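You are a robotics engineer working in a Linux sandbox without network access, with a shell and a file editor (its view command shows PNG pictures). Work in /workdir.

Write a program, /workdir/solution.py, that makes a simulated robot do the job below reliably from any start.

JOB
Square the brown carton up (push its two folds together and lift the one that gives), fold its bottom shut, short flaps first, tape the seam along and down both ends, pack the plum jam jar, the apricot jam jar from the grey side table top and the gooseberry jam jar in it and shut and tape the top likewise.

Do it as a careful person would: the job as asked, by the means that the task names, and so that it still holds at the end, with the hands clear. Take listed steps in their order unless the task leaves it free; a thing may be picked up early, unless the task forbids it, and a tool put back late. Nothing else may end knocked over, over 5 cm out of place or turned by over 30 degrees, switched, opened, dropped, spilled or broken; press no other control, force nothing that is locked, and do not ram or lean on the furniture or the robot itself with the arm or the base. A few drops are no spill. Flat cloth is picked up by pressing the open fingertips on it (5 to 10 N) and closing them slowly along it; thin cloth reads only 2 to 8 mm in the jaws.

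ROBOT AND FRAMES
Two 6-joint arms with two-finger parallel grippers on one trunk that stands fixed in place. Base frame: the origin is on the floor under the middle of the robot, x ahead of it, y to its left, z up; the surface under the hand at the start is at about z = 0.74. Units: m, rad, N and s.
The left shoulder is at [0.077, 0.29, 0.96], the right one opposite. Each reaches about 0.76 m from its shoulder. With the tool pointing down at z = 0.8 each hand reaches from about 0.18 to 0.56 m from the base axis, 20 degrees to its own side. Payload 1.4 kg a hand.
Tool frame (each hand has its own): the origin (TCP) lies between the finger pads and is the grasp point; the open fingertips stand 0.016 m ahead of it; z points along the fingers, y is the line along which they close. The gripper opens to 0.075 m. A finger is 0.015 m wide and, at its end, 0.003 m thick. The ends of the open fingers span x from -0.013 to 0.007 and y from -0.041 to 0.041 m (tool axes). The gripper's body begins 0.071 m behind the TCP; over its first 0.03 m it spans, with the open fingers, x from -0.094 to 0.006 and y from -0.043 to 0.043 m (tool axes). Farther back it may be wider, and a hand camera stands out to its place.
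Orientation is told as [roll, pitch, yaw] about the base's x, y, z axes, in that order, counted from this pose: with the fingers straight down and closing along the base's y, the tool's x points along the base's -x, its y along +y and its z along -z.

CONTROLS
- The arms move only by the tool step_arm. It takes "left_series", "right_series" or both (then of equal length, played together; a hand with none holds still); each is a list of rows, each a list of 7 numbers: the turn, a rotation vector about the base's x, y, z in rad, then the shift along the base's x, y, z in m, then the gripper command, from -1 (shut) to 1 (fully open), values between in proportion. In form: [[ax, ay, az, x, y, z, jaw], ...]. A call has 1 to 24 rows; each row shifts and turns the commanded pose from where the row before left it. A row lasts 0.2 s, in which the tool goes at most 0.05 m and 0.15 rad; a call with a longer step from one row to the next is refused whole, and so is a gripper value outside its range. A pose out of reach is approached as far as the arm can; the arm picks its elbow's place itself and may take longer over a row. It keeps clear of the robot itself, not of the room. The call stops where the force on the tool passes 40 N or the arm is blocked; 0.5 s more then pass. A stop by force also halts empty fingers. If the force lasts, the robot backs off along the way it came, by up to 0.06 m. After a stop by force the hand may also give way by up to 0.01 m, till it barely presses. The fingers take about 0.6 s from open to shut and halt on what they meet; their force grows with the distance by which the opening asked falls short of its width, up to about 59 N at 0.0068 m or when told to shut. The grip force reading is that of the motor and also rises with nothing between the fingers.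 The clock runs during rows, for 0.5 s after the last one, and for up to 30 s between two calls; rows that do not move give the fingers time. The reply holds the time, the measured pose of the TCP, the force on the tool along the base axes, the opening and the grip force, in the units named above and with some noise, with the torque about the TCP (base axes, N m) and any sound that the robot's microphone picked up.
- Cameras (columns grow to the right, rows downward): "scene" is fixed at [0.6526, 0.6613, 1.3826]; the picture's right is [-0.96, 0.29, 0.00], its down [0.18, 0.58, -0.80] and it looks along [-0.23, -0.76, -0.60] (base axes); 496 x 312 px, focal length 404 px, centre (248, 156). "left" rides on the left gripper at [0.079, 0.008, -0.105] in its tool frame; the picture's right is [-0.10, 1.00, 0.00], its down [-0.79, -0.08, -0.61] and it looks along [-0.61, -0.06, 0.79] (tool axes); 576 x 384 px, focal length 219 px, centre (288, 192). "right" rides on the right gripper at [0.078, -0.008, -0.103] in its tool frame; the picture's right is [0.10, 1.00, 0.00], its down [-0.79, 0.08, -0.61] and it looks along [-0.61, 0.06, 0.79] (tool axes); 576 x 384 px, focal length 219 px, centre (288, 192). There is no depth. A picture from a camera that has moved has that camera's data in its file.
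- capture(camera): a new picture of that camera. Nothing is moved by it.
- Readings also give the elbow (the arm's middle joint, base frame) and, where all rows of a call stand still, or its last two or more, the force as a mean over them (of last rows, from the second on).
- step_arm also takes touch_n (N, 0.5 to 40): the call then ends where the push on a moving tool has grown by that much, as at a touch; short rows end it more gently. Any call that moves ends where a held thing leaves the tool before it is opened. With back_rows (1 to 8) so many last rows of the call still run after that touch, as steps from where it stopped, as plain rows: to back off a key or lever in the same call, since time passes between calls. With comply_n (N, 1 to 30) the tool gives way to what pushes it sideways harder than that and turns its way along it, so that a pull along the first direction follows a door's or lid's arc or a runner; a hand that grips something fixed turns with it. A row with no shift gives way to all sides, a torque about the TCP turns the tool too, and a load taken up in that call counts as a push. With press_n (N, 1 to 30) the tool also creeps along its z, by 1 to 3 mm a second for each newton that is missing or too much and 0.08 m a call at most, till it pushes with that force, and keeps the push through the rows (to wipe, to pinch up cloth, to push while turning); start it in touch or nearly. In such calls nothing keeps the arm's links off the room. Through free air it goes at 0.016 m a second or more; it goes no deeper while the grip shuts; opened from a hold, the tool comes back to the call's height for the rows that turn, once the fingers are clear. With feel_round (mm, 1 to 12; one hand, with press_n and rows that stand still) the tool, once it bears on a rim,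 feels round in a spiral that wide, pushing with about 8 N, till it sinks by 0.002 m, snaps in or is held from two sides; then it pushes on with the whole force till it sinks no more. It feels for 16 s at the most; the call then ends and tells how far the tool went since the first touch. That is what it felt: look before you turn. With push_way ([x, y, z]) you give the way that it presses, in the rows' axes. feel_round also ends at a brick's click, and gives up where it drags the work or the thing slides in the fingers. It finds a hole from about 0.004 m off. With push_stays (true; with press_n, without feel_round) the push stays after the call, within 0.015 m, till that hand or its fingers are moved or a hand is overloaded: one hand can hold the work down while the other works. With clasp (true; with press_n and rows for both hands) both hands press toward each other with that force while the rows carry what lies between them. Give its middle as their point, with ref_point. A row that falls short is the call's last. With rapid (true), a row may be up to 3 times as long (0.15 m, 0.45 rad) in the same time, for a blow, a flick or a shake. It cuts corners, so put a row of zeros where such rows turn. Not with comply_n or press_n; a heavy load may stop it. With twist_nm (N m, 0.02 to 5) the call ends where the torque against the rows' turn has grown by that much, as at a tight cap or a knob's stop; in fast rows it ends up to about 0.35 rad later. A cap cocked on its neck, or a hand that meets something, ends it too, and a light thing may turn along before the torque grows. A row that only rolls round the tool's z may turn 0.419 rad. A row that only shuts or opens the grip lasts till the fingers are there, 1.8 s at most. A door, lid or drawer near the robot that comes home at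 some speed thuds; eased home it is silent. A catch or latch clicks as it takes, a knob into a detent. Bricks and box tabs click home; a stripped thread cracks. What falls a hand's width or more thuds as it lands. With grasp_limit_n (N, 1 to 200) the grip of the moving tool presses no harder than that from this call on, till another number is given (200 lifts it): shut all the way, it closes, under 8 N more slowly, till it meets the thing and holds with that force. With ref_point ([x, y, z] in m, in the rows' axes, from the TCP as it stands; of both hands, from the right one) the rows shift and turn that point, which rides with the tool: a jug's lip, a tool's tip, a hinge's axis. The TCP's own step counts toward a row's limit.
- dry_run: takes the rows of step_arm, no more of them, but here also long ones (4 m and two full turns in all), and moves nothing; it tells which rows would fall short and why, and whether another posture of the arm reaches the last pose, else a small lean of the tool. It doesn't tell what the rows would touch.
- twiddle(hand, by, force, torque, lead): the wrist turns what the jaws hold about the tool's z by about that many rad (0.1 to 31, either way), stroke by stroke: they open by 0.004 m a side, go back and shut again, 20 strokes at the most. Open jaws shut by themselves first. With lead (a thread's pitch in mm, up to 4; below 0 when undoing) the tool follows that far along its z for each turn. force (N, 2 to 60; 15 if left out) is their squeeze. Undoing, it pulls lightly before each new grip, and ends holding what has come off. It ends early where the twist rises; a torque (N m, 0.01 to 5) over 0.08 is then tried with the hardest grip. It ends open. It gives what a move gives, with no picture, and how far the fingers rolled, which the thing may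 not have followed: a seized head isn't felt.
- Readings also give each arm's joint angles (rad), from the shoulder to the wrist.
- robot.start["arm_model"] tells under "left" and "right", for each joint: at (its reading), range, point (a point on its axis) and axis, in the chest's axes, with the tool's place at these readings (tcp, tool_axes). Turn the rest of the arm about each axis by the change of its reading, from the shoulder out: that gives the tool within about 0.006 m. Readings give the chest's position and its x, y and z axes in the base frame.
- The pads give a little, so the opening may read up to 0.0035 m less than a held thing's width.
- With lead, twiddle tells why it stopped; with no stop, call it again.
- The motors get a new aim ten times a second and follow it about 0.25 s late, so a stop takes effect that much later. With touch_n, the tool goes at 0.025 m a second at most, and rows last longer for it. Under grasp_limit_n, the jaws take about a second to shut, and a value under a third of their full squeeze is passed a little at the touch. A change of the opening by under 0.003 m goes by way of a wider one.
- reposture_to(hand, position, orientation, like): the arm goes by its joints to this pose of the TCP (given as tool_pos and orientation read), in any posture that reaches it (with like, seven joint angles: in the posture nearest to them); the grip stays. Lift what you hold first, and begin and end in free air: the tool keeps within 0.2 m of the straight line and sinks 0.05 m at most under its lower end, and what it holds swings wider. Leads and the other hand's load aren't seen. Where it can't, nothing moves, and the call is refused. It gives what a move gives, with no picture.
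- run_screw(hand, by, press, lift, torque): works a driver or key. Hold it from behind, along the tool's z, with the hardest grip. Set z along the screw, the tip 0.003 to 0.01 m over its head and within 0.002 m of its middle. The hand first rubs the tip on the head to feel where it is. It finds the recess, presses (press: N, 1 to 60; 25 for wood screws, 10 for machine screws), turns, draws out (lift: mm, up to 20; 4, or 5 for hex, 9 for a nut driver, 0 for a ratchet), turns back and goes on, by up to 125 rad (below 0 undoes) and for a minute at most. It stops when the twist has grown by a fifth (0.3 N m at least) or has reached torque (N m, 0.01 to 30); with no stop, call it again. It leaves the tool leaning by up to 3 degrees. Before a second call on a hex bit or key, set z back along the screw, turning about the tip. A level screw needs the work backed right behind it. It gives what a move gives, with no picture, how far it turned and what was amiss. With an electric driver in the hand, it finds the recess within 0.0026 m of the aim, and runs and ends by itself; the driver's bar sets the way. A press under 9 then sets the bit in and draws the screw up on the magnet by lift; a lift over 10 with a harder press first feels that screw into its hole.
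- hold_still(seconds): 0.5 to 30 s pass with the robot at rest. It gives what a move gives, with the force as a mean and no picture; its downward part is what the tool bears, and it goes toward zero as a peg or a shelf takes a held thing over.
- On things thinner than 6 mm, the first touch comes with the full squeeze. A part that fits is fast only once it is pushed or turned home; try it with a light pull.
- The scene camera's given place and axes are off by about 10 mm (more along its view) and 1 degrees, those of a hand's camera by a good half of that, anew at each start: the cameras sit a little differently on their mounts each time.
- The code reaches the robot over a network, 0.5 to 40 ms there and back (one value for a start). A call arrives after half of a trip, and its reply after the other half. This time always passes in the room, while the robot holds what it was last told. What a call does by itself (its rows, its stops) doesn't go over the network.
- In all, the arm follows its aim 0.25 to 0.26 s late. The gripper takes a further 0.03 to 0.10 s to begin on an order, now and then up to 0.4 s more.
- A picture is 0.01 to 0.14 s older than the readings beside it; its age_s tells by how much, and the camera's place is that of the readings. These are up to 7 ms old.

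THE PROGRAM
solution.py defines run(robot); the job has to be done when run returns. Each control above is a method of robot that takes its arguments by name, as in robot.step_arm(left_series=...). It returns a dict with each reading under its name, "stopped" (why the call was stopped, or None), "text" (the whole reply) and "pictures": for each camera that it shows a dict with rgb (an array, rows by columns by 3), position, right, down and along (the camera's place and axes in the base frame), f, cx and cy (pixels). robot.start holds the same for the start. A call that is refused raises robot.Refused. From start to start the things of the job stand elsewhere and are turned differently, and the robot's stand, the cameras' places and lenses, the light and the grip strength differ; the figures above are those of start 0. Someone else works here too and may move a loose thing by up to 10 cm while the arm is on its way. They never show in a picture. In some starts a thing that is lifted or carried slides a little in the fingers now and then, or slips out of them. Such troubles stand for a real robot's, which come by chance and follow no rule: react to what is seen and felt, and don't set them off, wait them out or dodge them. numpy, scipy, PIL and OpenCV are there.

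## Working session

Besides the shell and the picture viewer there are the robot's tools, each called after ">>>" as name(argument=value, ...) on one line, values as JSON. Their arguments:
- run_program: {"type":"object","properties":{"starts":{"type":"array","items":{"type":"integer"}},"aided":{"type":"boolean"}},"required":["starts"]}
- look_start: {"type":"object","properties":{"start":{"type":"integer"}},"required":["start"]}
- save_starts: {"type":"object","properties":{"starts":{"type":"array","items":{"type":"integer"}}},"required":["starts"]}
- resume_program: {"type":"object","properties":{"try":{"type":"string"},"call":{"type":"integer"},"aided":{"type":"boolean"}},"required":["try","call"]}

Start 0 reads:
t: 0.0
left_tool_pos: [0.3117, 0.12, 1.0039]
left_orientation: [-0.009, -0.002, 0.0]
left_ft_force: [-0.3, 0.1, -0.2]
left_wrist_torque: [0.0, 0.04, 0.01]
left_width: 0.075
left_grip_force: 0.0
left_joint angles: [0.543, 0.286, 0.0, 1.401, 1.447, 1.564, 0.543]
left_elbow: [0.141, 0.251, 1.213]
right_tool_pos: [0.3083, -0.1268, 0.9889]
right_orientation: [0.007, 0.0, 0.004]
right_ft_force: [-0.5, 0.2, 0.6]
right_wrist_torque: [-0.02, -0.04, -0.01]
right_width: 0.075
right_grip_force: 0.0
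right_joint angles: [0.532, 0.257, 0.0, 1.499, 1.381, 1.566, 0.529]
right_elbow: [0.1351, -0.256, 1.215]
chest position: [0.0001, 0.0, 0.9598]
chest axes: [[1.0, 0.0, 0.0], [0.0, 1.0, 0.0], [0.0, 0.0, 1.0]]
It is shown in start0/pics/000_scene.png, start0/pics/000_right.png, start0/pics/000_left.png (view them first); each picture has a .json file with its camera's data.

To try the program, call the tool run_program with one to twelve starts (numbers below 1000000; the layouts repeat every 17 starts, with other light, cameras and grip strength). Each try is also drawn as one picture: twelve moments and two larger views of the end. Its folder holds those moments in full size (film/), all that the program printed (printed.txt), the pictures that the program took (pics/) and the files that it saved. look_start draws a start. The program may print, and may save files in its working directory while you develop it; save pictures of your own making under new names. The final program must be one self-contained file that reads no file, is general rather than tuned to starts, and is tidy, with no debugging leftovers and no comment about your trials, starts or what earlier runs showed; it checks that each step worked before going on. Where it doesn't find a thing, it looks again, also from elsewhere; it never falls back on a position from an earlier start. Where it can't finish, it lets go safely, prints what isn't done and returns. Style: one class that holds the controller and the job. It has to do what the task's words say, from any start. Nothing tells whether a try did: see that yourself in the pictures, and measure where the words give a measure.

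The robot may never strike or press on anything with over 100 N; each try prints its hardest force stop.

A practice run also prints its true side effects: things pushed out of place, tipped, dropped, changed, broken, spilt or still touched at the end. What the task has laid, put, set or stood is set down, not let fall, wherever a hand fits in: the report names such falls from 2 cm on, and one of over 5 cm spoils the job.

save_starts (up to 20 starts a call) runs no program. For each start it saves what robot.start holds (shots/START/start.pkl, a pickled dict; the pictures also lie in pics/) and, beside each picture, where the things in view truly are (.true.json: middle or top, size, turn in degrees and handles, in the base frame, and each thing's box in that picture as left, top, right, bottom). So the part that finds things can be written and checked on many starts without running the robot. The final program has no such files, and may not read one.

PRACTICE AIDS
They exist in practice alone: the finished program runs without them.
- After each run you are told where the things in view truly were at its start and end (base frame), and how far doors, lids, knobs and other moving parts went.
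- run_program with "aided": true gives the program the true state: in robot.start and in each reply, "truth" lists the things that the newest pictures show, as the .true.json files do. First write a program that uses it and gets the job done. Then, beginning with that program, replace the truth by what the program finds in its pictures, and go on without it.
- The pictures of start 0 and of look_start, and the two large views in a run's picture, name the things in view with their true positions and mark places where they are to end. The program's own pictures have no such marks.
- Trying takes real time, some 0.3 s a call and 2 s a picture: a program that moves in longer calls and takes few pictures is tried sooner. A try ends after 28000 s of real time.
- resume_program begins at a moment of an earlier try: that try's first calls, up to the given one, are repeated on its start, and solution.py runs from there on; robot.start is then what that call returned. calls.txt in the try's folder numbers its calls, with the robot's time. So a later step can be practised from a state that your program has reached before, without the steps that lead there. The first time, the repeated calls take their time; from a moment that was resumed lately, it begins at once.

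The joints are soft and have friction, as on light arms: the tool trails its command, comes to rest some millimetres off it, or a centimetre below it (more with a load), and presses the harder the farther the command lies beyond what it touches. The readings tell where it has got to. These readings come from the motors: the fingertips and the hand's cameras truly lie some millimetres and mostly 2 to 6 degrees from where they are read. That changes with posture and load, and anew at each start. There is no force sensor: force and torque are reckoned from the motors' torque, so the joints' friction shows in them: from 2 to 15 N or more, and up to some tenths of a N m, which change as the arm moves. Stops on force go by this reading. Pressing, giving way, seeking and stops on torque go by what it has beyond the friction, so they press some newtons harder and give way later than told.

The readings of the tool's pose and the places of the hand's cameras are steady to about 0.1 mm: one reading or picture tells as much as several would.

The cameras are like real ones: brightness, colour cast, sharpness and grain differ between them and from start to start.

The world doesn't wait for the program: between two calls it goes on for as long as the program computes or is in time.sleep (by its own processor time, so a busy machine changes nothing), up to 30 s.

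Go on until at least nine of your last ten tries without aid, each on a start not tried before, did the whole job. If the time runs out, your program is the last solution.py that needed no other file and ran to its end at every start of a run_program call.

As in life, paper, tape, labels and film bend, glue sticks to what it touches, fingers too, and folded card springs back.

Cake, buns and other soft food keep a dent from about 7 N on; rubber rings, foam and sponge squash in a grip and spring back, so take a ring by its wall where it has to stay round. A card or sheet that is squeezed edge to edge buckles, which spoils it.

```bash
cd /workdir; ls -laR . | head -50; cat start0/pics/*.json; nproc; free -g; python3 -V
```

```text
.:
total 16
drwxr-xr-x  4 agent agent 4096 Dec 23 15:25 .
drwxr-xr-x 22 root  root  4096 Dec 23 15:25 ..
drwxr-xr-x  2 agent agent 4096 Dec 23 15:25 pics
drwxr-xr-x  3 agent agent 4096 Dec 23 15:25 start0

./pics:
total 8
drwxr-xr-x 2 agent agent 4096 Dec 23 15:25 .
drwxr-xr-x 4 agent agent 4096 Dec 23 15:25 ..

./start0:
total 12
drwxr-xr-x 3 agent agent 4096 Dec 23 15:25 .
drwxr-xr-x 4 agent agent 4096 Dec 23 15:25 ..
drwxr-xr-x 2 agent agent 4096 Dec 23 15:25 pics

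./start0/pics:
total 972
drwxr-xr-x 2 agent agent   4096 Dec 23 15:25 .
drwxr-xr-x 3 agent agent   4096 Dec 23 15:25 ..
-rw-r--r-- 1 agent agent    197 Jan  1  1970 000_left.json
-rw-r--r-- 1 agent agent 369496 Jan  1  1970 000_left.png
-rw-r--r-- 1 agent agent    199 Jan  1  1970 000_right.json
-rw-r--r-- 1 agent agent 342216 Jan  1  1970 000_right.png
-rw-r--r-- 1 agent agent    198 Jan  1  1970 000_scene.json
-rw-r--r-- 1 agent agent 255018 Jan  1  1970 000_scene.png
{"position": [0.2325, 0.1292, 1.1075], "right": [0.0975, 0.9952, -0.0066], "down": [0.7866, -0.073, 0.6133], "along": [0.6098, -0.065, -0.7899], "f": 218.9, "cx": 288.0, "cy": 192.0, "age_s": 0.09}{"position": [0.2302, -0.1353, 1.0924], "right": [-0.1007, 0.9949, 0.0096], "down": [0.7869, 0.0737, 0.6128], "along": [0.6089, 0.0693, -0.7902], "f": 218.9, "cx": 288.0, "cy": 192.0, "age_s": 0.107}{"position": [0.6526, 0.6613, 1.3826], "right": [-0.9568, 0.2908, 0.0], "down": [0.1751, 0.5762, -0.7983], "along": [-0.2322, -0.7638, -0.6022], "f": 403.7, "cx": 248.0, "cy": 156.0, "age_s": 0.106}2
               total        used        free      shared  buff/cache   available
Mem:               3           0           3           0           0           3
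Swap:              0           0           0
Python 3.13.15
```

View /workdir/start0/pics/000_scene.png

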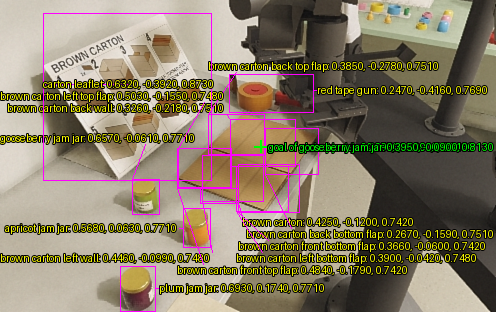

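View /workdir/start0/pics/000_right.png

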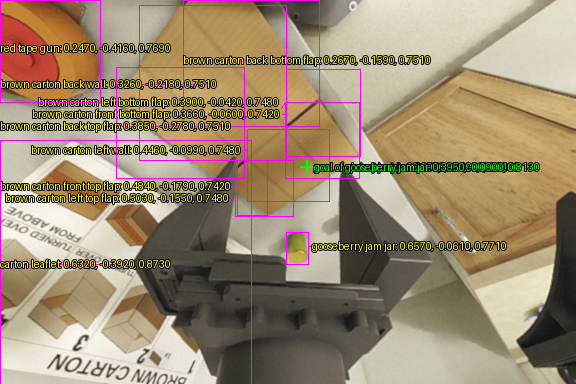

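View /workdir/start0/pics/000_left.png

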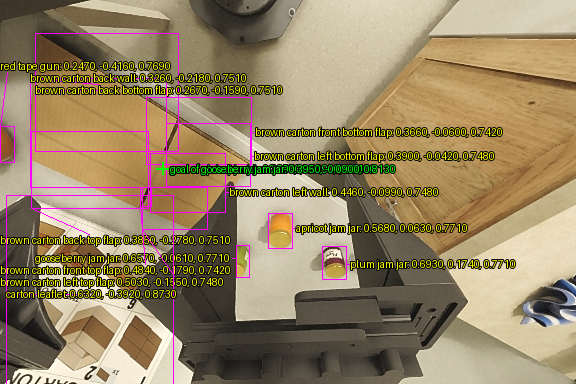

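>>> save_starts(starts=[0,1,2,3,4,5,6,7,8,9,10,11,12,13,14,15,16])

```text
shots/0: start.pkl, pics/000_scene.true.json, pics/000_right.true.json, pics/000_left.true.json
shots/1: start.pkl, pics/000_scene.true.json, pics/000_right.true.json, pics/000_left.true.json
shots/2: start.pkl, pics/000_scene.true.json, pics/000_right.true.json, pics/000_left.true.json
shots/3: start.pkl, pics/000_scene.true.json, pics/000_right.true.json, pics/000_left.true.json
shots/4: start.pkl, pics/000_scene.true.json, pics/000_right.true.json, pics/000_left.true.json
shots/5: start.pkl, pics/000_scene.true.json, pics/000_right.true.json, pics/000_left.true.json
shots/6: start.pkl, pics/000_scene.true.json, pics/000_right.true.json, pics/000_left.true.json
shots/7: start.pkl, pics/000_scene.true.json, pics/000_right.true.json, pics/000_left.true.json
shots/8: start.pkl, pics/000_scene.true.json, pics/000_right.true.json, pics/000_left.true.json
shots/9: start.pkl, pics/000_scene.true.json, pics/000_right.true.json, pics/000_left.true.json
shots/10: start.pkl, pics/000_scene.true.json, pics/000_right.true.json, pics/000_left.true.json
shots/11: start.pkl, pics/000_scene.true.json, pics/000_right.true.json, pics/000_left.true.json
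shots/12: start.pkl, pics/000_scene.true.json, pics/000_right.true.json, pics/000_left.true.json
shots/13: start.pkl, pics/000_scene.true.json, pics/000_right.true.json, pics/000_left.true.json
shots/14: start.pkl, pics/000_scene.true.json, pics/000_right.true.json, pics/000_left.true.json
shots/15: start.pkl, pics/000_scene.true.json, pics/000_right.true.json, pics/000_left.true.json
shots/16: start.pkl, pics/000_scene.true.json, pics/000_right.true.json, pics/000_left.true.json
```

```bash
cd /workdir; ls -R shots/0; cat shots/0/pics/000_scene.true.json; echo; python3 -c "
import pickle
s=pickle.load(open('shots/0/start.pkl','rb'))
for k,v in s.items():
    if k=='pictures':
        for c,p in v.items(): print(c,{a:(b if a!='rgb' else b.shape) for a,b in p.items()})
    else: print(k,v)
"; pip list 2>/dev/null
```

```text
shots/0:
pics
start.pkl

shots/0/pics:
000_left.json
000_left.png
000_left.true.json
000_right.json
000_right.png
000_right.true.json
000_scene.json
000_scene.png
000_scene.true.json
{"time_s": 0.0, "things": [{"name": "brown carton", "centre": [0.425, -0.12, 0.742], "size": [0.2, 0.096, 0.004], "yaw": -135.0, "tilt": 0, "foot_top_z": [0.74, 0.743], "box": [200, 188, 238, 203]}, {"name": "plum jam jar", "centre": [0.693, 0.174, 0.771], "size": [0.051, 0.051, 0.062], "yaw": -81.0, "tilt": 0, "foot_top_z": [0.74, 0.802], "box": [120, 266, 155, 311]}, {"name": "brown carton inside", "top": [0.395, -0.09, 0.813], "size": [0.188, 0.128], "yaw": -135.0}, {"name": "apricot jam jar", "centre": [0.568, 0.063, 0.771], "size": [0.051, 0.051, 0.062], "yaw": 64.0, "tilt": 0, "foot_top_z": [0.74, 0.802], "box": [183, 208, 210, 247]}, {"name": "gooseberry jam jar", "centre": [0.657, -0.061, 0.771], "size": [0.051, 0.051, 0.062], "yaw": 150.0, "tilt": 0, "foot_top_z":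 [0.74, 0.802], "box": [132, 179, 159, 214]}, {"name": "brown carton back bottom flap", "centre": [0.267, -0.159, 0.751], "handles": [[0.225, -0.162, 0.751]], "moves": "turns", "axis": [-0.71, -0.7, 0.0], "pivot": [0.292, -0.184, 0.751], "now": 0.0, "shut_open": [90.0, 0.0], "box": [265, 128, 318, 174]}, {"name": "brown carton back wall", "centre": [0.326, -0.218, 0.751], "moves": "turns", "axis": [-0.7, 0.71, 0.0], "pivot": [0.255, -0.289, 0.749], "now": 178.0, "shut_open": [90.0, 0.0], "box": [230, 119, 295, 166]}, {"name": "brown carton front bottom flap", "centre": [0.366, -0.06, 0.742], "handles": [[0.37, -0.018, 0.742]], "moves": "turns", "axis": [0.71, 0.7, 0.0], "pivot": [0.391, -0.086, 0.742], "now": 0.0, "shut_open": [90.0, 0.0], "box": [238, 164, 299, 212]}, {"name": "brown carton left bottom flap", "centre": [0.39, -0.042, 0.748], "handles": [[0.355, -0.038, 0.749]], "moves": "turns", "axis": [-0.71, -0.7, 0.03], "pivot": [0.415, -0.067, 0.748], "now": 0.0, "shut_open": [90.0, 0.0], "box": [236, 166, 288, 211]}, {"name": "brown carton left wall", "centre": [0.446, -0.099, 0.748], "moves": "turns", "axis": [-0.7, 0.71, 0.0], "pivot": [0.397, -0.148, 0.749], "now": 2.0, "shut_open": [90.0, 0.0], "box": [202, 155, 263, 201]}, {"name": "brown carton back top flap", "centre": [0.385, -0.278, 0.751], "handles": [[0.404, -0.297, 0.751]], "moves": "turns", "axis": [0.71, 0.7, 0.0], "pivot": [0.36, -0.252, 0.751], "now": 0.0, "shut_open": [90.0, 0.0], "box": [208, 114, 264, 154]}, {"name": "brown carton front top flap", "centre": [0.484, -0.179, 0.742], "handles": [[0.503, -0.199, 0.742]], "moves": "turns", "axis": [-0.71, -0.7, 0.0], "pivot": [0.459, -0.154, 0.742], "now": 0.0, "shut_open": [90.0, 0.0], "box": [177, 148, 230, 188]}, {"name": "brown carton left top flap",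 "centre": [0.503, -0.155, 0.748], "handles": [[0.522, -0.175, 0.748]], "moves": "turns", "axis": [0.71, 0.7, -0.03], "pivot": [0.478, -0.13, 0.748], "now": 0.0, "shut_open": [90.0, 0.0], "box": [178, 148, 231, 187]}, {"name": "red tape gun", "centre": [0.247, -0.416, 0.769], "size": [0.307, 0.125, 0.058], "yaw": -40.0, "tilt": 0, "foot_top_z": [0.74, 0.798], "handles": [[0.164, -0.369, 0.769]], "box": [229, 74, 313, 112]}, {"name": "carton leaflet", "centre": [0.632, -0.392, 0.873], "size": [0.42, 0.193, 0.265], "yaw": -135.0, "tilt": 0, "foot_top_z": [0.74, 1.005], "box": [43, 13, 211, 180]}]}
stopped None
text t: 0.0
left_tool_pos: [0.3117, 0.12, 1.0039]
left_orientation: [-0.009, -0.002, 0.0]
left_ft_force: [-0.3, 0.1, -0.2]
left_wrist_torque: [0.0, 0.04, 0.01]
left_width: 0.075
left_grip_force: 0.0
left_joint angles: [0.543, 0.286, 0.0, 1.401, 1.447, 1.564, 0.543]
left_elbow: [0.141, 0.251, 1.213]
right_tool_pos: [0.3083, -0.1268, 0.9889]
right_orientation: [0.007, 0.0, 0.004]
right_ft_force: [-0.5, 0.2, 0.6]
right_wrist_torque: [-0.02, -0.04, -0.01]
right_width: 0.075
right_grip_force: 0.0
right_joint angles: [0.532, 0.257, 0.0, 1.499, 1.381, 1.566, 0.529]
right_elbow: [0.1351, -0.256, 1.215]
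chest position: [0.0001, 0.0, 0.9598]
chest axes: [[1.0, 0.0, 0.0], [0.0, 1.0, 0.0], [0.0, 0.0, 1.0]]
t 0.0
left_tool_pos [0.3117, 0.12, 1.0039]
left_orientation [-0.009, -0.002, 0.0]
left_ft_force [-0.3, 0.1, -0.2]
left_wrist_torque [0.0, 0.04, 0.01]
left_width 0.075
left_grip_force 0.0
left_joint angles [0.543, 0.286, 0.0, 1.401, 1.447, 1.564, 0.543]
left_elbow [0.141, 0.251, 1.213]
right_tool_pos [0.3083, -0.1268, 0.9889]
right_orientation [0.007, 0.0, 0.004]
right_ft_force [-0.5, 0.2, 0.6]
right_wrist_torque [-0.02, -0.04, -0.01]
right_width 0.075
right_grip_force 0.0
right_joint angles [0.532, 0.257, 0.0, 1.499, 1.381, 1.566, 0.529]
right_elbow [0.1351, -0.256, 1.215]
chest position [0.0001, 0.0, 0.9598]
chest axes [[1.0, 0.0, 0.0], [0.0, 1.0, 0.0], [0.0, 0.0, 1.0]]
scene {'position': array([0.6526, 0.6613, 1.3826]), 'right': array([-0.9568,  0.2908,  0.    ]), 'down': array([ 0.1751,  0.5762, -0.7983]), 'along': array([-0.2322, -0.7638, -0.6022]), 'f': 403.7, 'cx': 248.0, 'cy': 156.0, 'age_s': 0.106, 'rgb': (312, 496, 3)}
right {'position': array([ 0.2302, -0.1353,  1.0924]), 'right': array([-0.1007,  0.9949,  0.0096]), 'down': array([0.7869, 0.0737, 0.6128]), 'along': array([ 0.6089,  0.0693, -0.7902]), 'f': 218.9, 'cx': 288.0, 'cy': 192.0, 'age_s': 0.107, 'rgb': (384, 576, 3)}
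left {'position': array([0.2325, 0.1292, 1.1075]), 'right': array([ 0.0975,  0.9952, -0.0066]), 'down': array([ 0.7866, -0.073 ,  0.6133]), 'along': array([ 0.6098, -0.065 , -0.7899]), 'f': 218.9, 'cx': 288.0, 'cy': 192.0, 'age_s': 0.09, 'rgb': (384, 576, 3)}
arm_model {'left': {'at': [0.5435, 0.28536, 0.0, 1.40237, 1.44758, 1.56416, 0.5435], 'range': [[-2.58309, 3.01942], [-1.53589, 2.05949], [0.0, 0.0], [0.03491, 3.05433], [-1.53589, 1.53589], [0.03491, 3.10669], [-2.05949, 2.05949]], 'point': [[0.06, 0.3, -0.0409], [0.0771, 0.2896, 0.0], [0.0771, 0.2896, 0.0], [0.1407, 0.2512, 0.2533], [0.355, 0.1217, 0.2843], [0.3892, 0.1011, 0.2106], [0.3555, 0.1212, 0.175]], 'axis': [[0.0, 0.0, -1.0], [0.5172, 0.8559, 0.0], [0.0, 0.0, 0.0], [0.5172, 0.8559, 0.0], [0.5172, 0.8559, 0.0], [0.8559, -0.5172, 0.0064], [-0.002, 0.009, 1.0]], 'slides': [False, False, False, False, False, False, False], 'tcp': [0.3117, 0.12, 0.044], 'tool_axes': [[-1.0, 0.0001, -0.002], [0.0001, 1.0, -0.009], [0.002, -0.009, -1.0]]}, 'right': {'at': [0.53163, 0.25639, 0.0, 1.49994, 1.38073, 1.56469, 0.52849], 'range': [[-2.58309, 3.01942], [-1.53589, 2.05949], [0.0, 0.0], [0.03491, 3.05433], [-1.53589, 1.53589], [0.03491, 3.10669], [-2.05949, 2.05949]], 'point': [[0.06, -0.3, -0.0409], [0.0772, -0.2898, 0.0], [0.0772, -0.2898, 0.0], [0.1349, -0.2559, 0.2554], [0.352, -0.1282, 0.2691], [0.3864, -0.1081, 0.1953], [0.3523, -0.1278, 0.1598]], 'axis': [[0.0, 0.0, 1.0], [-0.507, 0.862, 0.0], [0.0, 0.0, 0.0], [-0.507, 0.862, 0.0], [-0.507, 0.862, 0.0], [-0.862, -0.507, -0.0044], [0.0008, 0.0075, -1.0]], 'slides': [False, False, False, False, False, False, False], 'tcp': [0.3084, -0.127, 0.0288], 'tool_axes': [[-1.0, -0.0033, -0.0008], [-0.0033, 1.0, 0.0075], [0.0008, 0.0075, -1.0]]}}
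```

```bash
cd /workdir; mkdir -p v; python3 -c "
from PIL import Image
for c in ['scene','right','left']:
    im=Image.open(f'shots/0/pics/000_{c}.png'); im.resize((im.width*3,im.height*3),Image.LANCZOS).save(f'v/s0_{c}.png')
W=Image.new('RGB',(496*4,312*5))
for i in range(17):
    W.paste(Image.open(f'shots/{i}/pics/000_scene.png'),((i%4)*496,(i//4)*312))
W.save('v/all_scene.png')
"; python3 -c "import scipy,cv2,numpy;print(scipy.__version__,cv2.__version__,numpy.__version__)"; python3 -c "import matplotlib"; python3 -c "import mujoco"
```

```text
1.16.1 4.12.0 2.3.5Traceback (most recent call last):
  File "<string>", line 1, in <module>
    import matplotlib
ModuleNotFoundError: No module named 'matplotlib'
```

View /workdir/v/s0_scene.png

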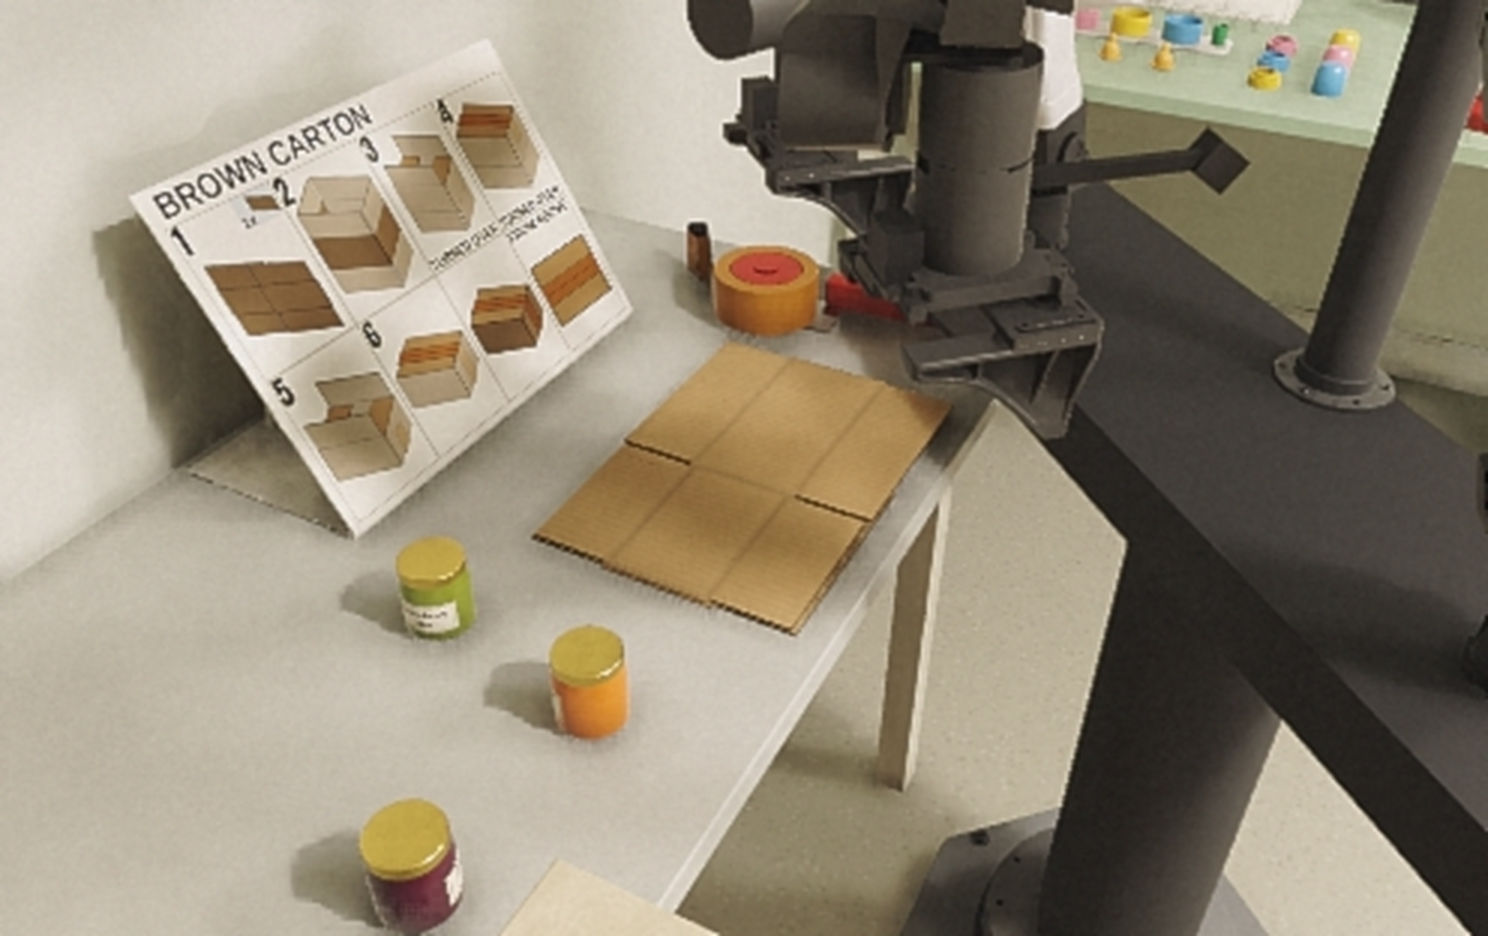

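View /workdir/v/all_scene.png

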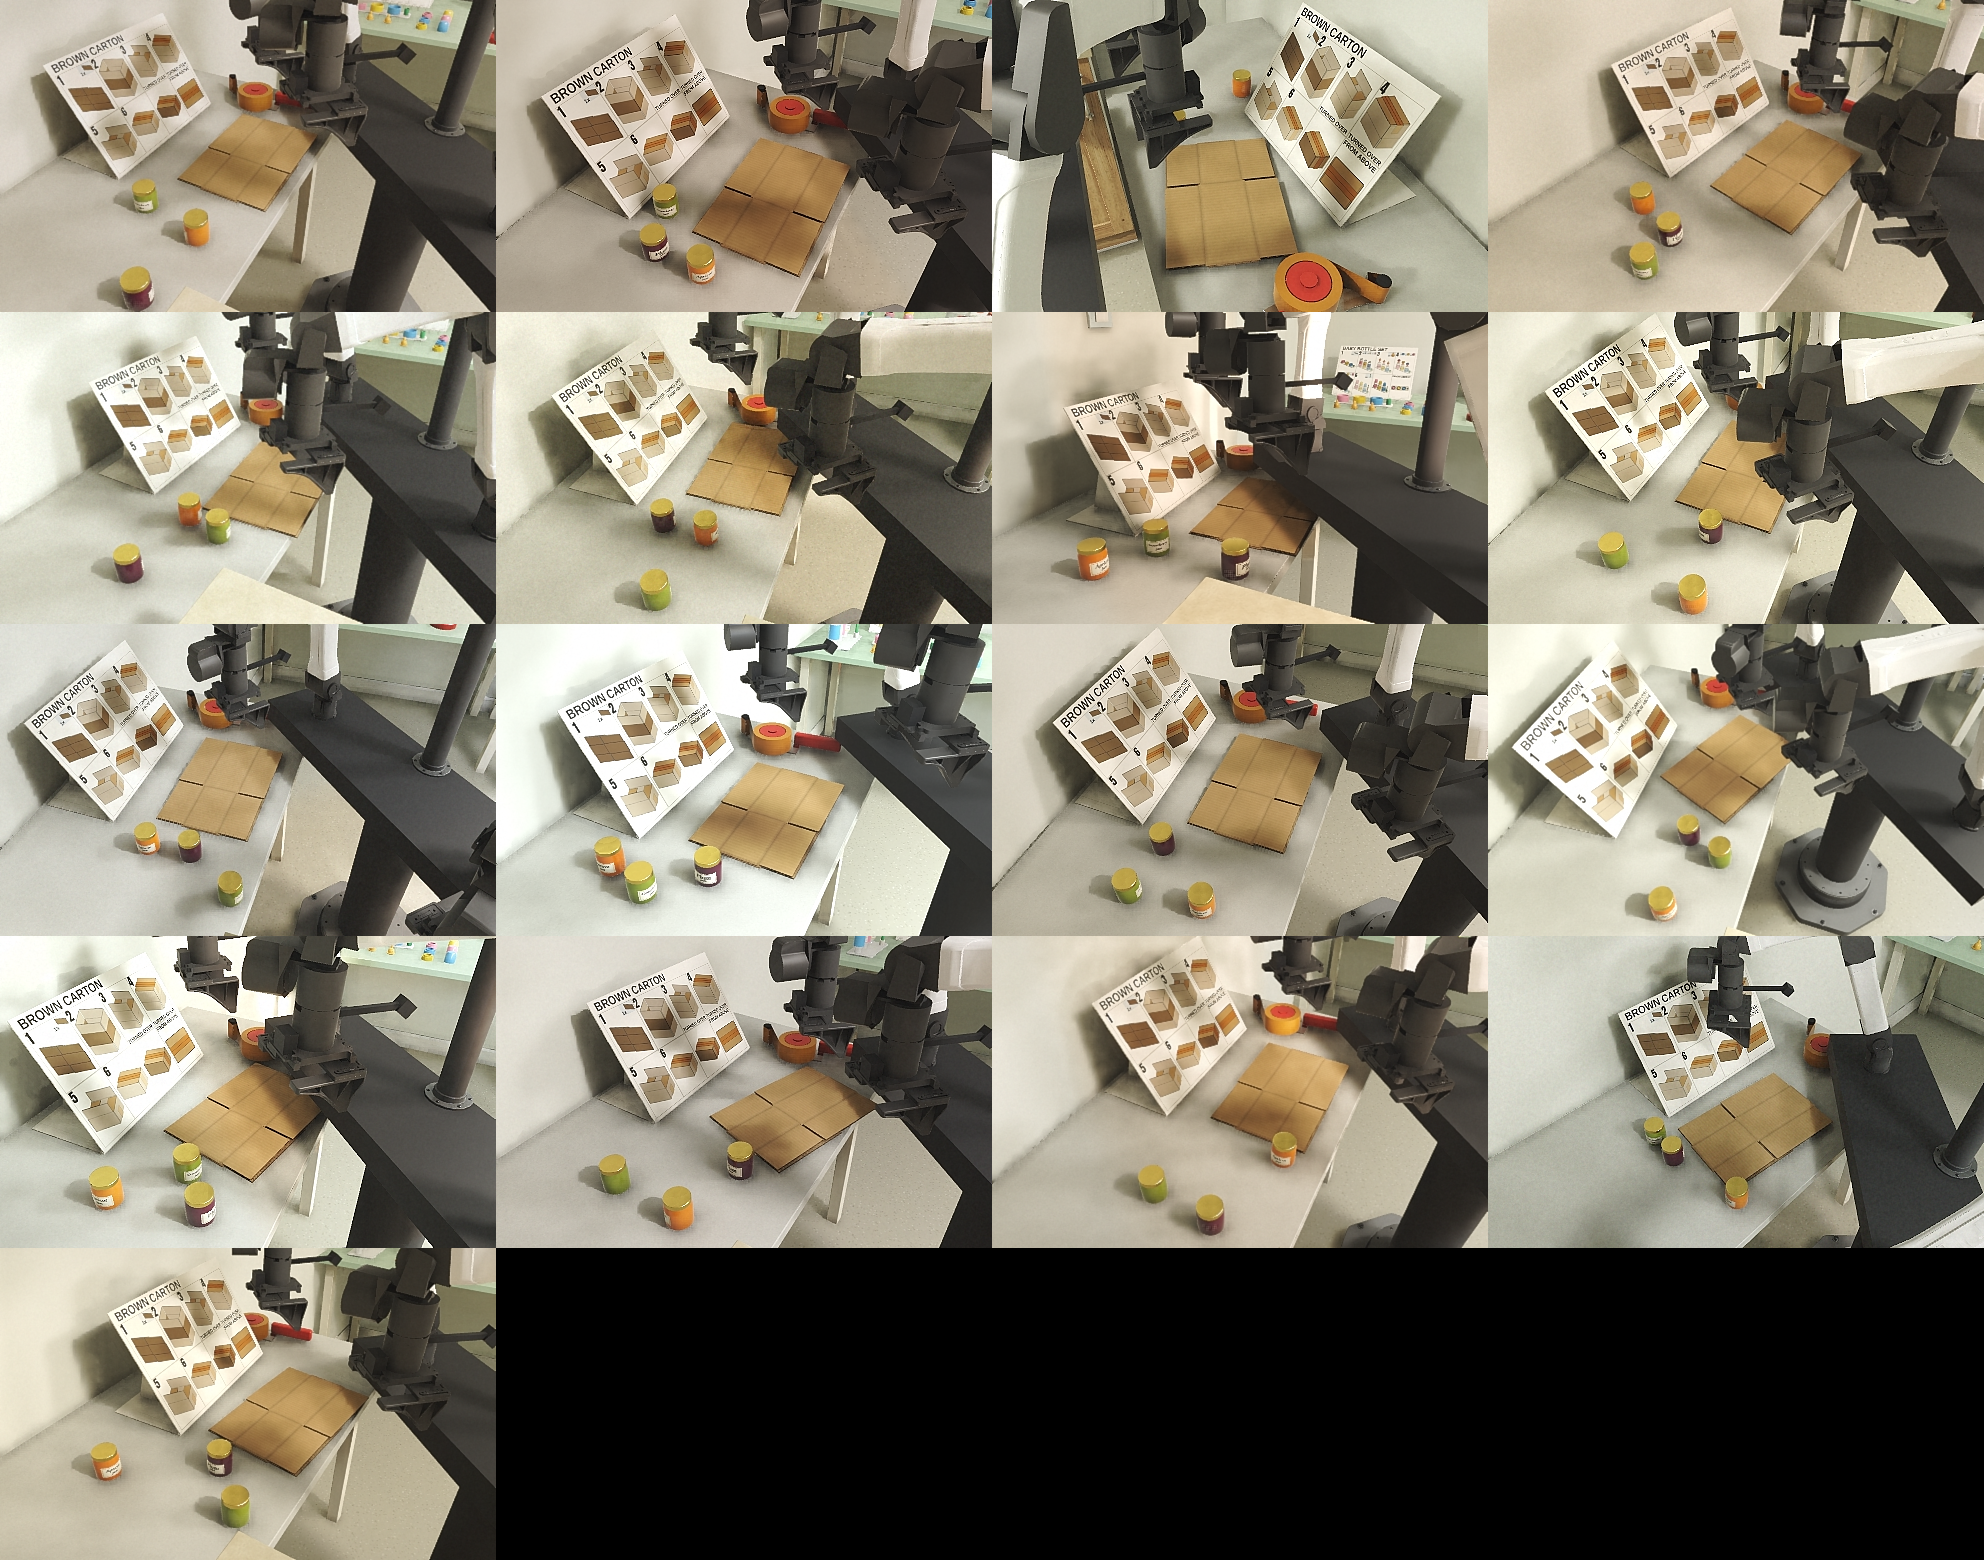

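```bash
cd /workdir; python3 -c "import mujoco; print(mujoco.__version__)"; python3 - <<'E'
import json,pickle
for i in range(17):
    T={}
    for c in ['scene','left','right']:
        for t in json.load(open(f'shots/{i}/pics/000_{c}.true.json'))['things']: T[t['name']]=t
    s=pickle.load(open(f'shots/{i}/start.pkl','rb'))
    print('---',i, 'cam',s['pictures']['scene']['position'],s['pictures']['scene']['f'], s['left_tool_pos'],s['right_tool_pos'],s['chest position'])
    for n in ['brown carton','brown carton inside','red tape gun','carton leaflet','plum jam jar','apricot jam jar','gooseberry jam jar']:
        t=T.get(n)
        if t: print('  ',n,t.get('centre',t.get('top')),t['size'],t['yaw'],t.get('handles',''))
    print('  ',[n for n in T if n not in ['brown carton','brown carton inside','red tape gun','carton leaflet','plum jam jar','apricot jam jar','gooseberry jam jar'] and 'brown' not in n])
E
```

```text
3.10.0
--- 0 cam [0.6526 0.6613 1.3826] 403.7 [0.3117, 0.12, 1.0039] [0.3083, -0.1268, 0.9889] [0.0001, 0.0, 0.9598]
   brown carton [0.425, -0.12, 0.742] [0.2, 0.096, 0.004] -135.0 
   brown carton inside [0.395, -0.09, 0.813] [0.188, 0.128] -135.0 
   red tape gun [0.247, -0.416, 0.769] [0.307, 0.125, 0.058] -40.0 [[0.164, -0.369, 0.769]]
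   carton leaflet [0.632, -0.392, 0.873] [0.42, 0.193, 0.265] -135.0 
   plum jam jar [0.693, 0.174, 0.771] [0.051, 0.051, 0.062] -81.0 
   apricot jam jar [0.568, 0.063, 0.771] [0.051, 0.051, 0.062] 64.0 
   gooseberry jam jar [0.657, -0.061, 0.771] [0.051, 0.051, 0.062] 150.0 
   []
--- 1 cam [0.6422 0.3933 1.451 ] 428.6 [0.2683, 0.0572, 0.9608] [0.309, -0.2459, 0.9852] [-0.0, 0.0001, 0.96]
   brown carton [0.44, -0.166, 0.742] [0.2, 0.096, 0.004] -133.0 
   brown carton inside [0.409, -0.138, 0.813] [0.188, 0.128] -133.0 
   red tape gun [0.233, -0.456, 0.769] [0.307, 0.125, 0.058] -39.0 [[0.15, -0.41, 0.769]]
   carton leaflet [0.632, -0.462, 0.873] [0.42, 0.193, 0.265] -135.0 
   plum jam jar [0.668, -0.147, 0.771] [0.051, 0.051, 0.062] -155.0 
   apricot jam jar [0.592, -0.074, 0.771] [0.051, 0.051, 0.062] -177.0 
   gooseberry jam jar [0.632, -0.249, 0.771] [0.051, 0.051, 0.062] 168.0 
   []
--- 2 cam [ 0.2368 -0.5293  1.4047] 427.0 [0.2734, 0.2845, 0.9605] [0.2748, 0.0136, 0.9608] [0.0001, -0.0001, 0.96]
   brown carton inside [0.395, 0.121, 0.813] [0.188, 0.128] -103.0 
   red tape gun [0.439, -0.239, 0.769] [0.307, 0.125, 0.058] 8.0 [[0.349, -0.27, 0.769]]
   plum jam jar [0.383, 0.275, 0.771] [0.051, 0.051, 0.062] 109.0 
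   apricot jam jar [0.593, 0.385, 0.771] [0.051, 0.051, 0.062] 123.0 
   gooseberry jam jar [0.34, 0.402, 0.771] [0.051, 0.051, 0.062] 23.0 
   []
--- 3 cam [0.5912 0.4198 1.4815] 428.6 [0.2728, 0.0278, 0.9613] [0.2972, -0.3439, 0.9606] [0.0001, 0.0001, 0.9601]
   brown carton [0.428, -0.301, 0.742] [0.2, 0.096, 0.004] -135.0 
   brown carton inside [0.398, -0.271, 0.813] [0.188, 0.128] -135.0 
   red tape gun [0.237, -0.617, 0.769] [0.307, 0.125, 0.058] -39.0 [[0.153, -0.571, 0.769]]
   carton leaflet [0.597, -0.568, 0.873] [0.42, 0.193, 0.265] -135.0 
   plum jam jar [0.672, -0.165, 0.771] [0.051, 0.051, 0.062] -136.0 
   apricot jam jar [0.735, -0.262, 0.771] [0.051, 0.051, 0.062] -2.0 
   gooseberry jam jar [0.721, -0.091, 0.771] [0.051, 0.051, 0.062] 157.0 
   []
--- 4 cam [0.6236 0.7181 1.3561] 428.6 [0.35, 0.186, 0.9608] [0.297, -0.1533, 1.0189] [-0.0001, -0.0001, 0.9599]
   brown carton [0.37, -0.051, 0.742] [0.2, 0.096, 0.004] -132.0 
   brown carton inside [0.339, -0.023, 0.813] [0.188, 0.128] -132.0 
   red tape gun [0.198, -0.443, 0.769] [0.307, 0.125, 0.058] -40.0 [[0.115, -0.397, 0.769]]
   carton leaflet [0.54, -0.363, 0.873] [0.42, 0.193, 0.265] -136.0 
   plum jam jar [0.696, 0.104, 0.771] [0.051, 0.051, 0.062] -53.0 
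   apricot jam jar [0.555, -0.027, 0.771] [0.051, 0.051, 0.062] -89.0 
   gooseberry jam jar [0.508, 0.049, 0.771] [0.051, 0.051, 0.062] -93.0 
   []
--- 5 cam [0.6387 0.3819 1.3902] 399.8 [0.2726, -0.0151, 0.9619] [0.3086, -0.3537, 1.0222] [0.0002, 0.0, 0.9601]
   brown carton [0.315, -0.321, 0.742] [0.2, 0.096, 0.004] -133.0 
   brown carton inside [0.284, -0.292, 0.813] [0.188, 0.128] -133.0 
   red tape gun [0.11, -0.567, 0.769] [0.307, 0.125, 0.058] -39.0 [[0.027, -0.521, 0.769]]
   carton leaflet [0.508, -0.559, 0.873] [0.42, 0.193, 0.265] -134.0 
   plum jam jar [0.542, -0.253, 0.771] [0.051, 0.051, 0.062] -81.0 
   apricot jam jar [0.47, -0.18, 0.771] [0.051, 0.051, 0.062] -118.0 
   gooseberry jam jar [0.606, -0.074, 0.771] [0.051, 0.051, 0.062] -56.0 
   []
--- 6 cam [0.5812 0.6132 1.1879] 428.6 [0.2736, 0.0196, 0.9615] [0.2843, -0.2693, 0.9965] [0.0, -0.0001, 0.9602]
   brown carton [0.257, -0.168, 0.742] [0.2, 0.096, 0.004] -133.0 
   brown carton inside [0.226, -0.139, 0.813] [0.188, 0.128] -133.0 
   red tape gun [0.116, -0.524, 0.769] [0.307, 0.125, 0.058] -40.0 [[0.033, -0.477, 0.769]]
   carton leaflet [0.445, -0.421, 0.873] [0.42, 0.193, 0.265] -133.0 
   plum jam jar [0.366, -0.002, 0.771] [0.051, 0.051, 0.062] -140.0 
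   apricot jam jar [0.605, -0.09, 0.771] [0.051, 0.051, 0.062] -138.0 
   gooseberry jam jar [0.486, -0.129, 0.771] [0.051, 0.051, 0.062] 179.0 
   ['light switch rocker']
--- 7 cam [0.6191 0.4852 1.4511] 411.8 [0.3181, 0.1043, 0.9609] [0.3207, -0.2291, 0.9609] [-0.0001, -0.0, 0.96]
   brown carton [0.357, -0.159, 0.742] [0.2, 0.096, 0.004] -135.0 
   brown carton inside [0.327, -0.129, 0.813] [0.188, 0.128] -135.0 
   red tape gun [0.166, -0.475, 0.769] [0.307, 0.125, 0.058] -39.0 [[0.083, -0.43, 0.769]]
   carton leaflet [0.526, -0.427, 0.873] [0.42, 0.193, 0.265] -135.0 
   plum jam jar [0.462, -0.049, 0.771] [0.051, 0.051, 0.062] 95.0 
   apricot jam jar [0.545, 0.088, 0.771] [0.051, 0.051, 0.062] -56.0 
   gooseberry jam jar [0.664, -0.063, 0.771] [0.051, 0.051, 0.062] 29.0 
   []
--- 8 cam [0.7071 0.5015 1.5428] 428.6 [0.2983, 0.398, 0.9586] [0.3074, -0.2482, 0.9608] [-0.0, -0.0001, 0.9598]
   brown carton [0.428, -0.23, 0.742] [0.2, 0.096, 0.004] -135.0 
   brown carton inside [0.398, -0.2, 0.813] [0.188, 0.128] -135.0 
   red tape gun [0.237, -0.546, 0.769] [0.307, 0.125, 0.058] -39.0 [[0.153, -0.501, 0.769]]
   carton leaflet [0.597, -0.498, 0.873] [0.42, 0.193, 0.265] -135.0 
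   plum jam jar [0.544, -0.103, 0.771] [0.051, 0.051, 0.062] -46.0 
   apricot jam jar [0.622, -0.168, 0.771] [0.051, 0.051, 0.062] 146.0 
   gooseberry jam jar [0.511, 0.038, 0.771] [0.051, 0.051, 0.062] -129.0 
   ['dish cloth']
--- 9 cam [0.7097 0.4805 1.3578] 428.6 [0.2679, 0.0502, 1.0089] [0.3536, -0.3163, 0.9604] [0.0, 0.0001, 0.9601]
   brown carton [0.463, -0.194, 0.742] [0.2, 0.096, 0.004] -135.0 
   brown carton inside [0.433, -0.165, 0.813] [0.188, 0.128] -135.0 
   red tape gun [0.272, -0.511, 0.769] [0.307, 0.125, 0.058] -39.0 [[0.189, -0.465, 0.769]]
   carton leaflet [0.632, -0.462, 0.873] [0.42, 0.193, 0.265] -135.0 
   plum jam jar [0.6, -0.095, 0.771] [0.051, 0.051, 0.062] 144.0 
   apricot jam jar [0.771, -0.179, 0.771] [0.051, 0.051, 0.062] 136.0 
   gooseberry jam jar [0.723, -0.094, 0.771] [0.051, 0.051, 0.062] -141.0 
   []
--- 10 cam [0.6925 0.2996 1.5237] 428.6 [0.2738, 0.0223, 0.9614] [0.309, -0.3381, 0.9605] [0.0001, -0.0, 0.9601]
   brown carton [0.428, -0.301, 0.742] [0.2, 0.096, 0.004] -135.0 
   brown carton inside [0.398, -0.271, 0.813] [0.188, 0.128] -135.0 
   red tape gun [0.237, -0.617, 0.769] [0.307, 0.125, 0.058] -39.0 [[0.153, -0.571, 0.769]]
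   carton leaflet [0.597, -0.568, 0.873] [0.42, 0.193, 0.265] -135.0 
   plum jam jar [0.648, -0.273, 0.771] [0.051, 0.051, 0.062] 22.0 
   apricot jam jar [0.618, -0.1, 0.771] [0.051, 0.051, 0.062] 148.0 
   gooseberry jam jar [0.745, -0.19, 0.771] [0.051, 0.051, 0.062] -95.0 
   []
--- 11 cam [0.7033 0.4821 1.4888] 382.5 [0.3053, 0.1355, 0.961] [0.3133, -0.122, 0.9614] [-0.0001, 0.0, 0.96]
   brown carton inside [0.428, -0.1, 0.813] [0.188, 0.128] -158.0 
   red tape gun [0.257, -0.435, 0.769] [0.307, 0.125, 0.058] -45.0 [[0.178, -0.381, 0.769]]
   carton leaflet [0.67, -0.292, 0.873] [0.42, 0.193, 0.265] -131.0 
   plum jam jar [0.58, 0.004, 0.771] [0.051, 0.051, 0.062] -61.0 
   apricot jam jar [0.694, 0.144, 0.771] [0.051, 0.051, 0.062] -174.0 
   gooseberry jam jar [0.541, 0.09, 0.771] [0.051, 0.051, 0.062] -60.0 
   []
--- 12 cam [0.5654 0.4876 1.3481] 428.6 [0.2662, 0.0608, 0.9902] [0.3071, -0.2981, 0.9888] [0.0001, -0.0, 0.9601]
   brown carton [0.334, -0.172, 0.742] [0.2, 0.096, 0.004] -148.0 
   brown carton inside [0.312, -0.137, 0.813] [0.188, 0.128] -148.0 
   red tape gun [0.127, -0.445, 0.769] [0.307, 0.125, 0.058] -39.0 [[0.043, -0.4, 0.769]]
   carton leaflet [0.529, -0.408, 0.873] [0.42, 0.193, 0.265] -134.0 
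   plum jam jar [0.463, 0.022, 0.771] [0.051, 0.051, 0.062] -134.0 
   apricot jam jar [0.606, -0.069, 0.771] [0.051, 0.051, 0.062] 139.0 
   gooseberry jam jar [0.46, -0.079, 0.771] [0.051, 0.051, 0.062] -151.0 
   []
--- 13 cam [0.6439 0.4514 1.3636] 428.6 [0.2723, -0.0208, 0.9621] [0.303, -0.2534, 0.961] [-0.0, 0.0001, 0.96]
   brown carton inside [0.393, -0.25, 0.813] [0.188, 0.128] -153.0 
   red tape gun [0.221, -0.568, 0.769] [0.307, 0.125, 0.058] -31.0 [[0.132, -0.535, 0.769]]
   carton leaflet [0.597, -0.568, 0.873] [0.42, 0.193, 0.265] -135.0 
   plum jam jar [0.52, -0.158, 0.771] [0.051, 0.051, 0.062] 118.0 
   apricot jam jar [0.651, -0.068, 0.771] [0.051, 0.051, 0.062] 84.0 
   gooseberry jam jar [0.761, -0.177, 0.771] [0.051, 0.051, 0.062] 13.0 
   []
--- 14 cam [0.7125 0.4417 1.442 ] 414.1 [0.2731, 0.0198, 0.9615] [0.3305, -0.2875, 0.9997] [-0.0001, -0.0002, 0.9601]
   brown carton [0.428, -0.23, 0.742] [0.2, 0.096, 0.004] -135.0 
   brown carton inside [0.398, -0.2, 0.813] [0.188, 0.128] -135.0 
   red tape gun [0.237, -0.546, 0.769] [0.307, 0.125, 0.058] -39.0 [[0.153, -0.501, 0.769]]
   carton leaflet [0.597, -0.498, 0.873] [0.42, 0.193, 0.265] -135.0 
   plum jam jar [0.648, 0.025, 0.771] [0.051, 0.051, 0.062] -31.0 
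   apricot jam jar [0.463, -0.077, 0.771] [0.051, 0.051, 0.062] 134.0 
   gooseberry jam jar [0.737, -0.074, 0.771] [0.051, 0.051, 0.062] -44.0 
   []
--- 15 cam [0.3946 0.5447 1.6198] 428.6 [0.2893, 0.4206, 0.9605] [0.398, -0.3013, 0.961] [-0.0001, -0.0001, 0.96]
   brown carton inside [0.402, -0.109, 0.813] [0.188, 0.128] -141.0 
   red tape gun [0.139, -0.442, 0.769] [0.307, 0.125, 0.058] -50.0 [[0.066, -0.381, 0.769]]
   carton leaflet [0.526, -0.427, 0.873] [0.42, 0.193, 0.265] -135.0 
   plum jam jar [0.575, -0.079, 0.771] [0.051, 0.051, 0.062] -46.0 
   apricot jam jar [0.416, 0.033, 0.772] [0.051, 0.051, 0.062] 118.0 
   gooseberry jam jar [0.627, -0.14, 0.771] [0.051, 0.051, 0.062] 169.0 
   ['dish cloth']
--- 16 cam [0.653  0.4733 1.3701] 428.6 [0.2741, -0.0089, 0.9616] [0.3514, -0.3795, 0.9607] [-0.0001, -0.0, 0.96]
   brown carton [0.416, -0.263, 0.742] [0.2, 0.096, 0.004] -141.0 
   brown carton inside [0.39, -0.231, 0.813] [0.188, 0.128] -141.0 
   red tape gun [0.32, -0.722, 0.769] [0.307, 0.125, 0.058] -40.0 [[0.238, -0.675, 0.769]]
   carton leaflet [0.563, -0.512, 0.873] [0.42, 0.193, 0.265] -131.0 
   plum jam jar [0.561, -0.167, 0.771] [0.051, 0.051, 0.062] 132.0 
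   apricot jam jar [0.782, -0.21, 0.771] [0.051, 0.051, 0.062] -147.0 
   gooseberry jam jar [0.557, -0.038, 0.771] [0.051, 0.051, 0.062] 15.0 
   []
```

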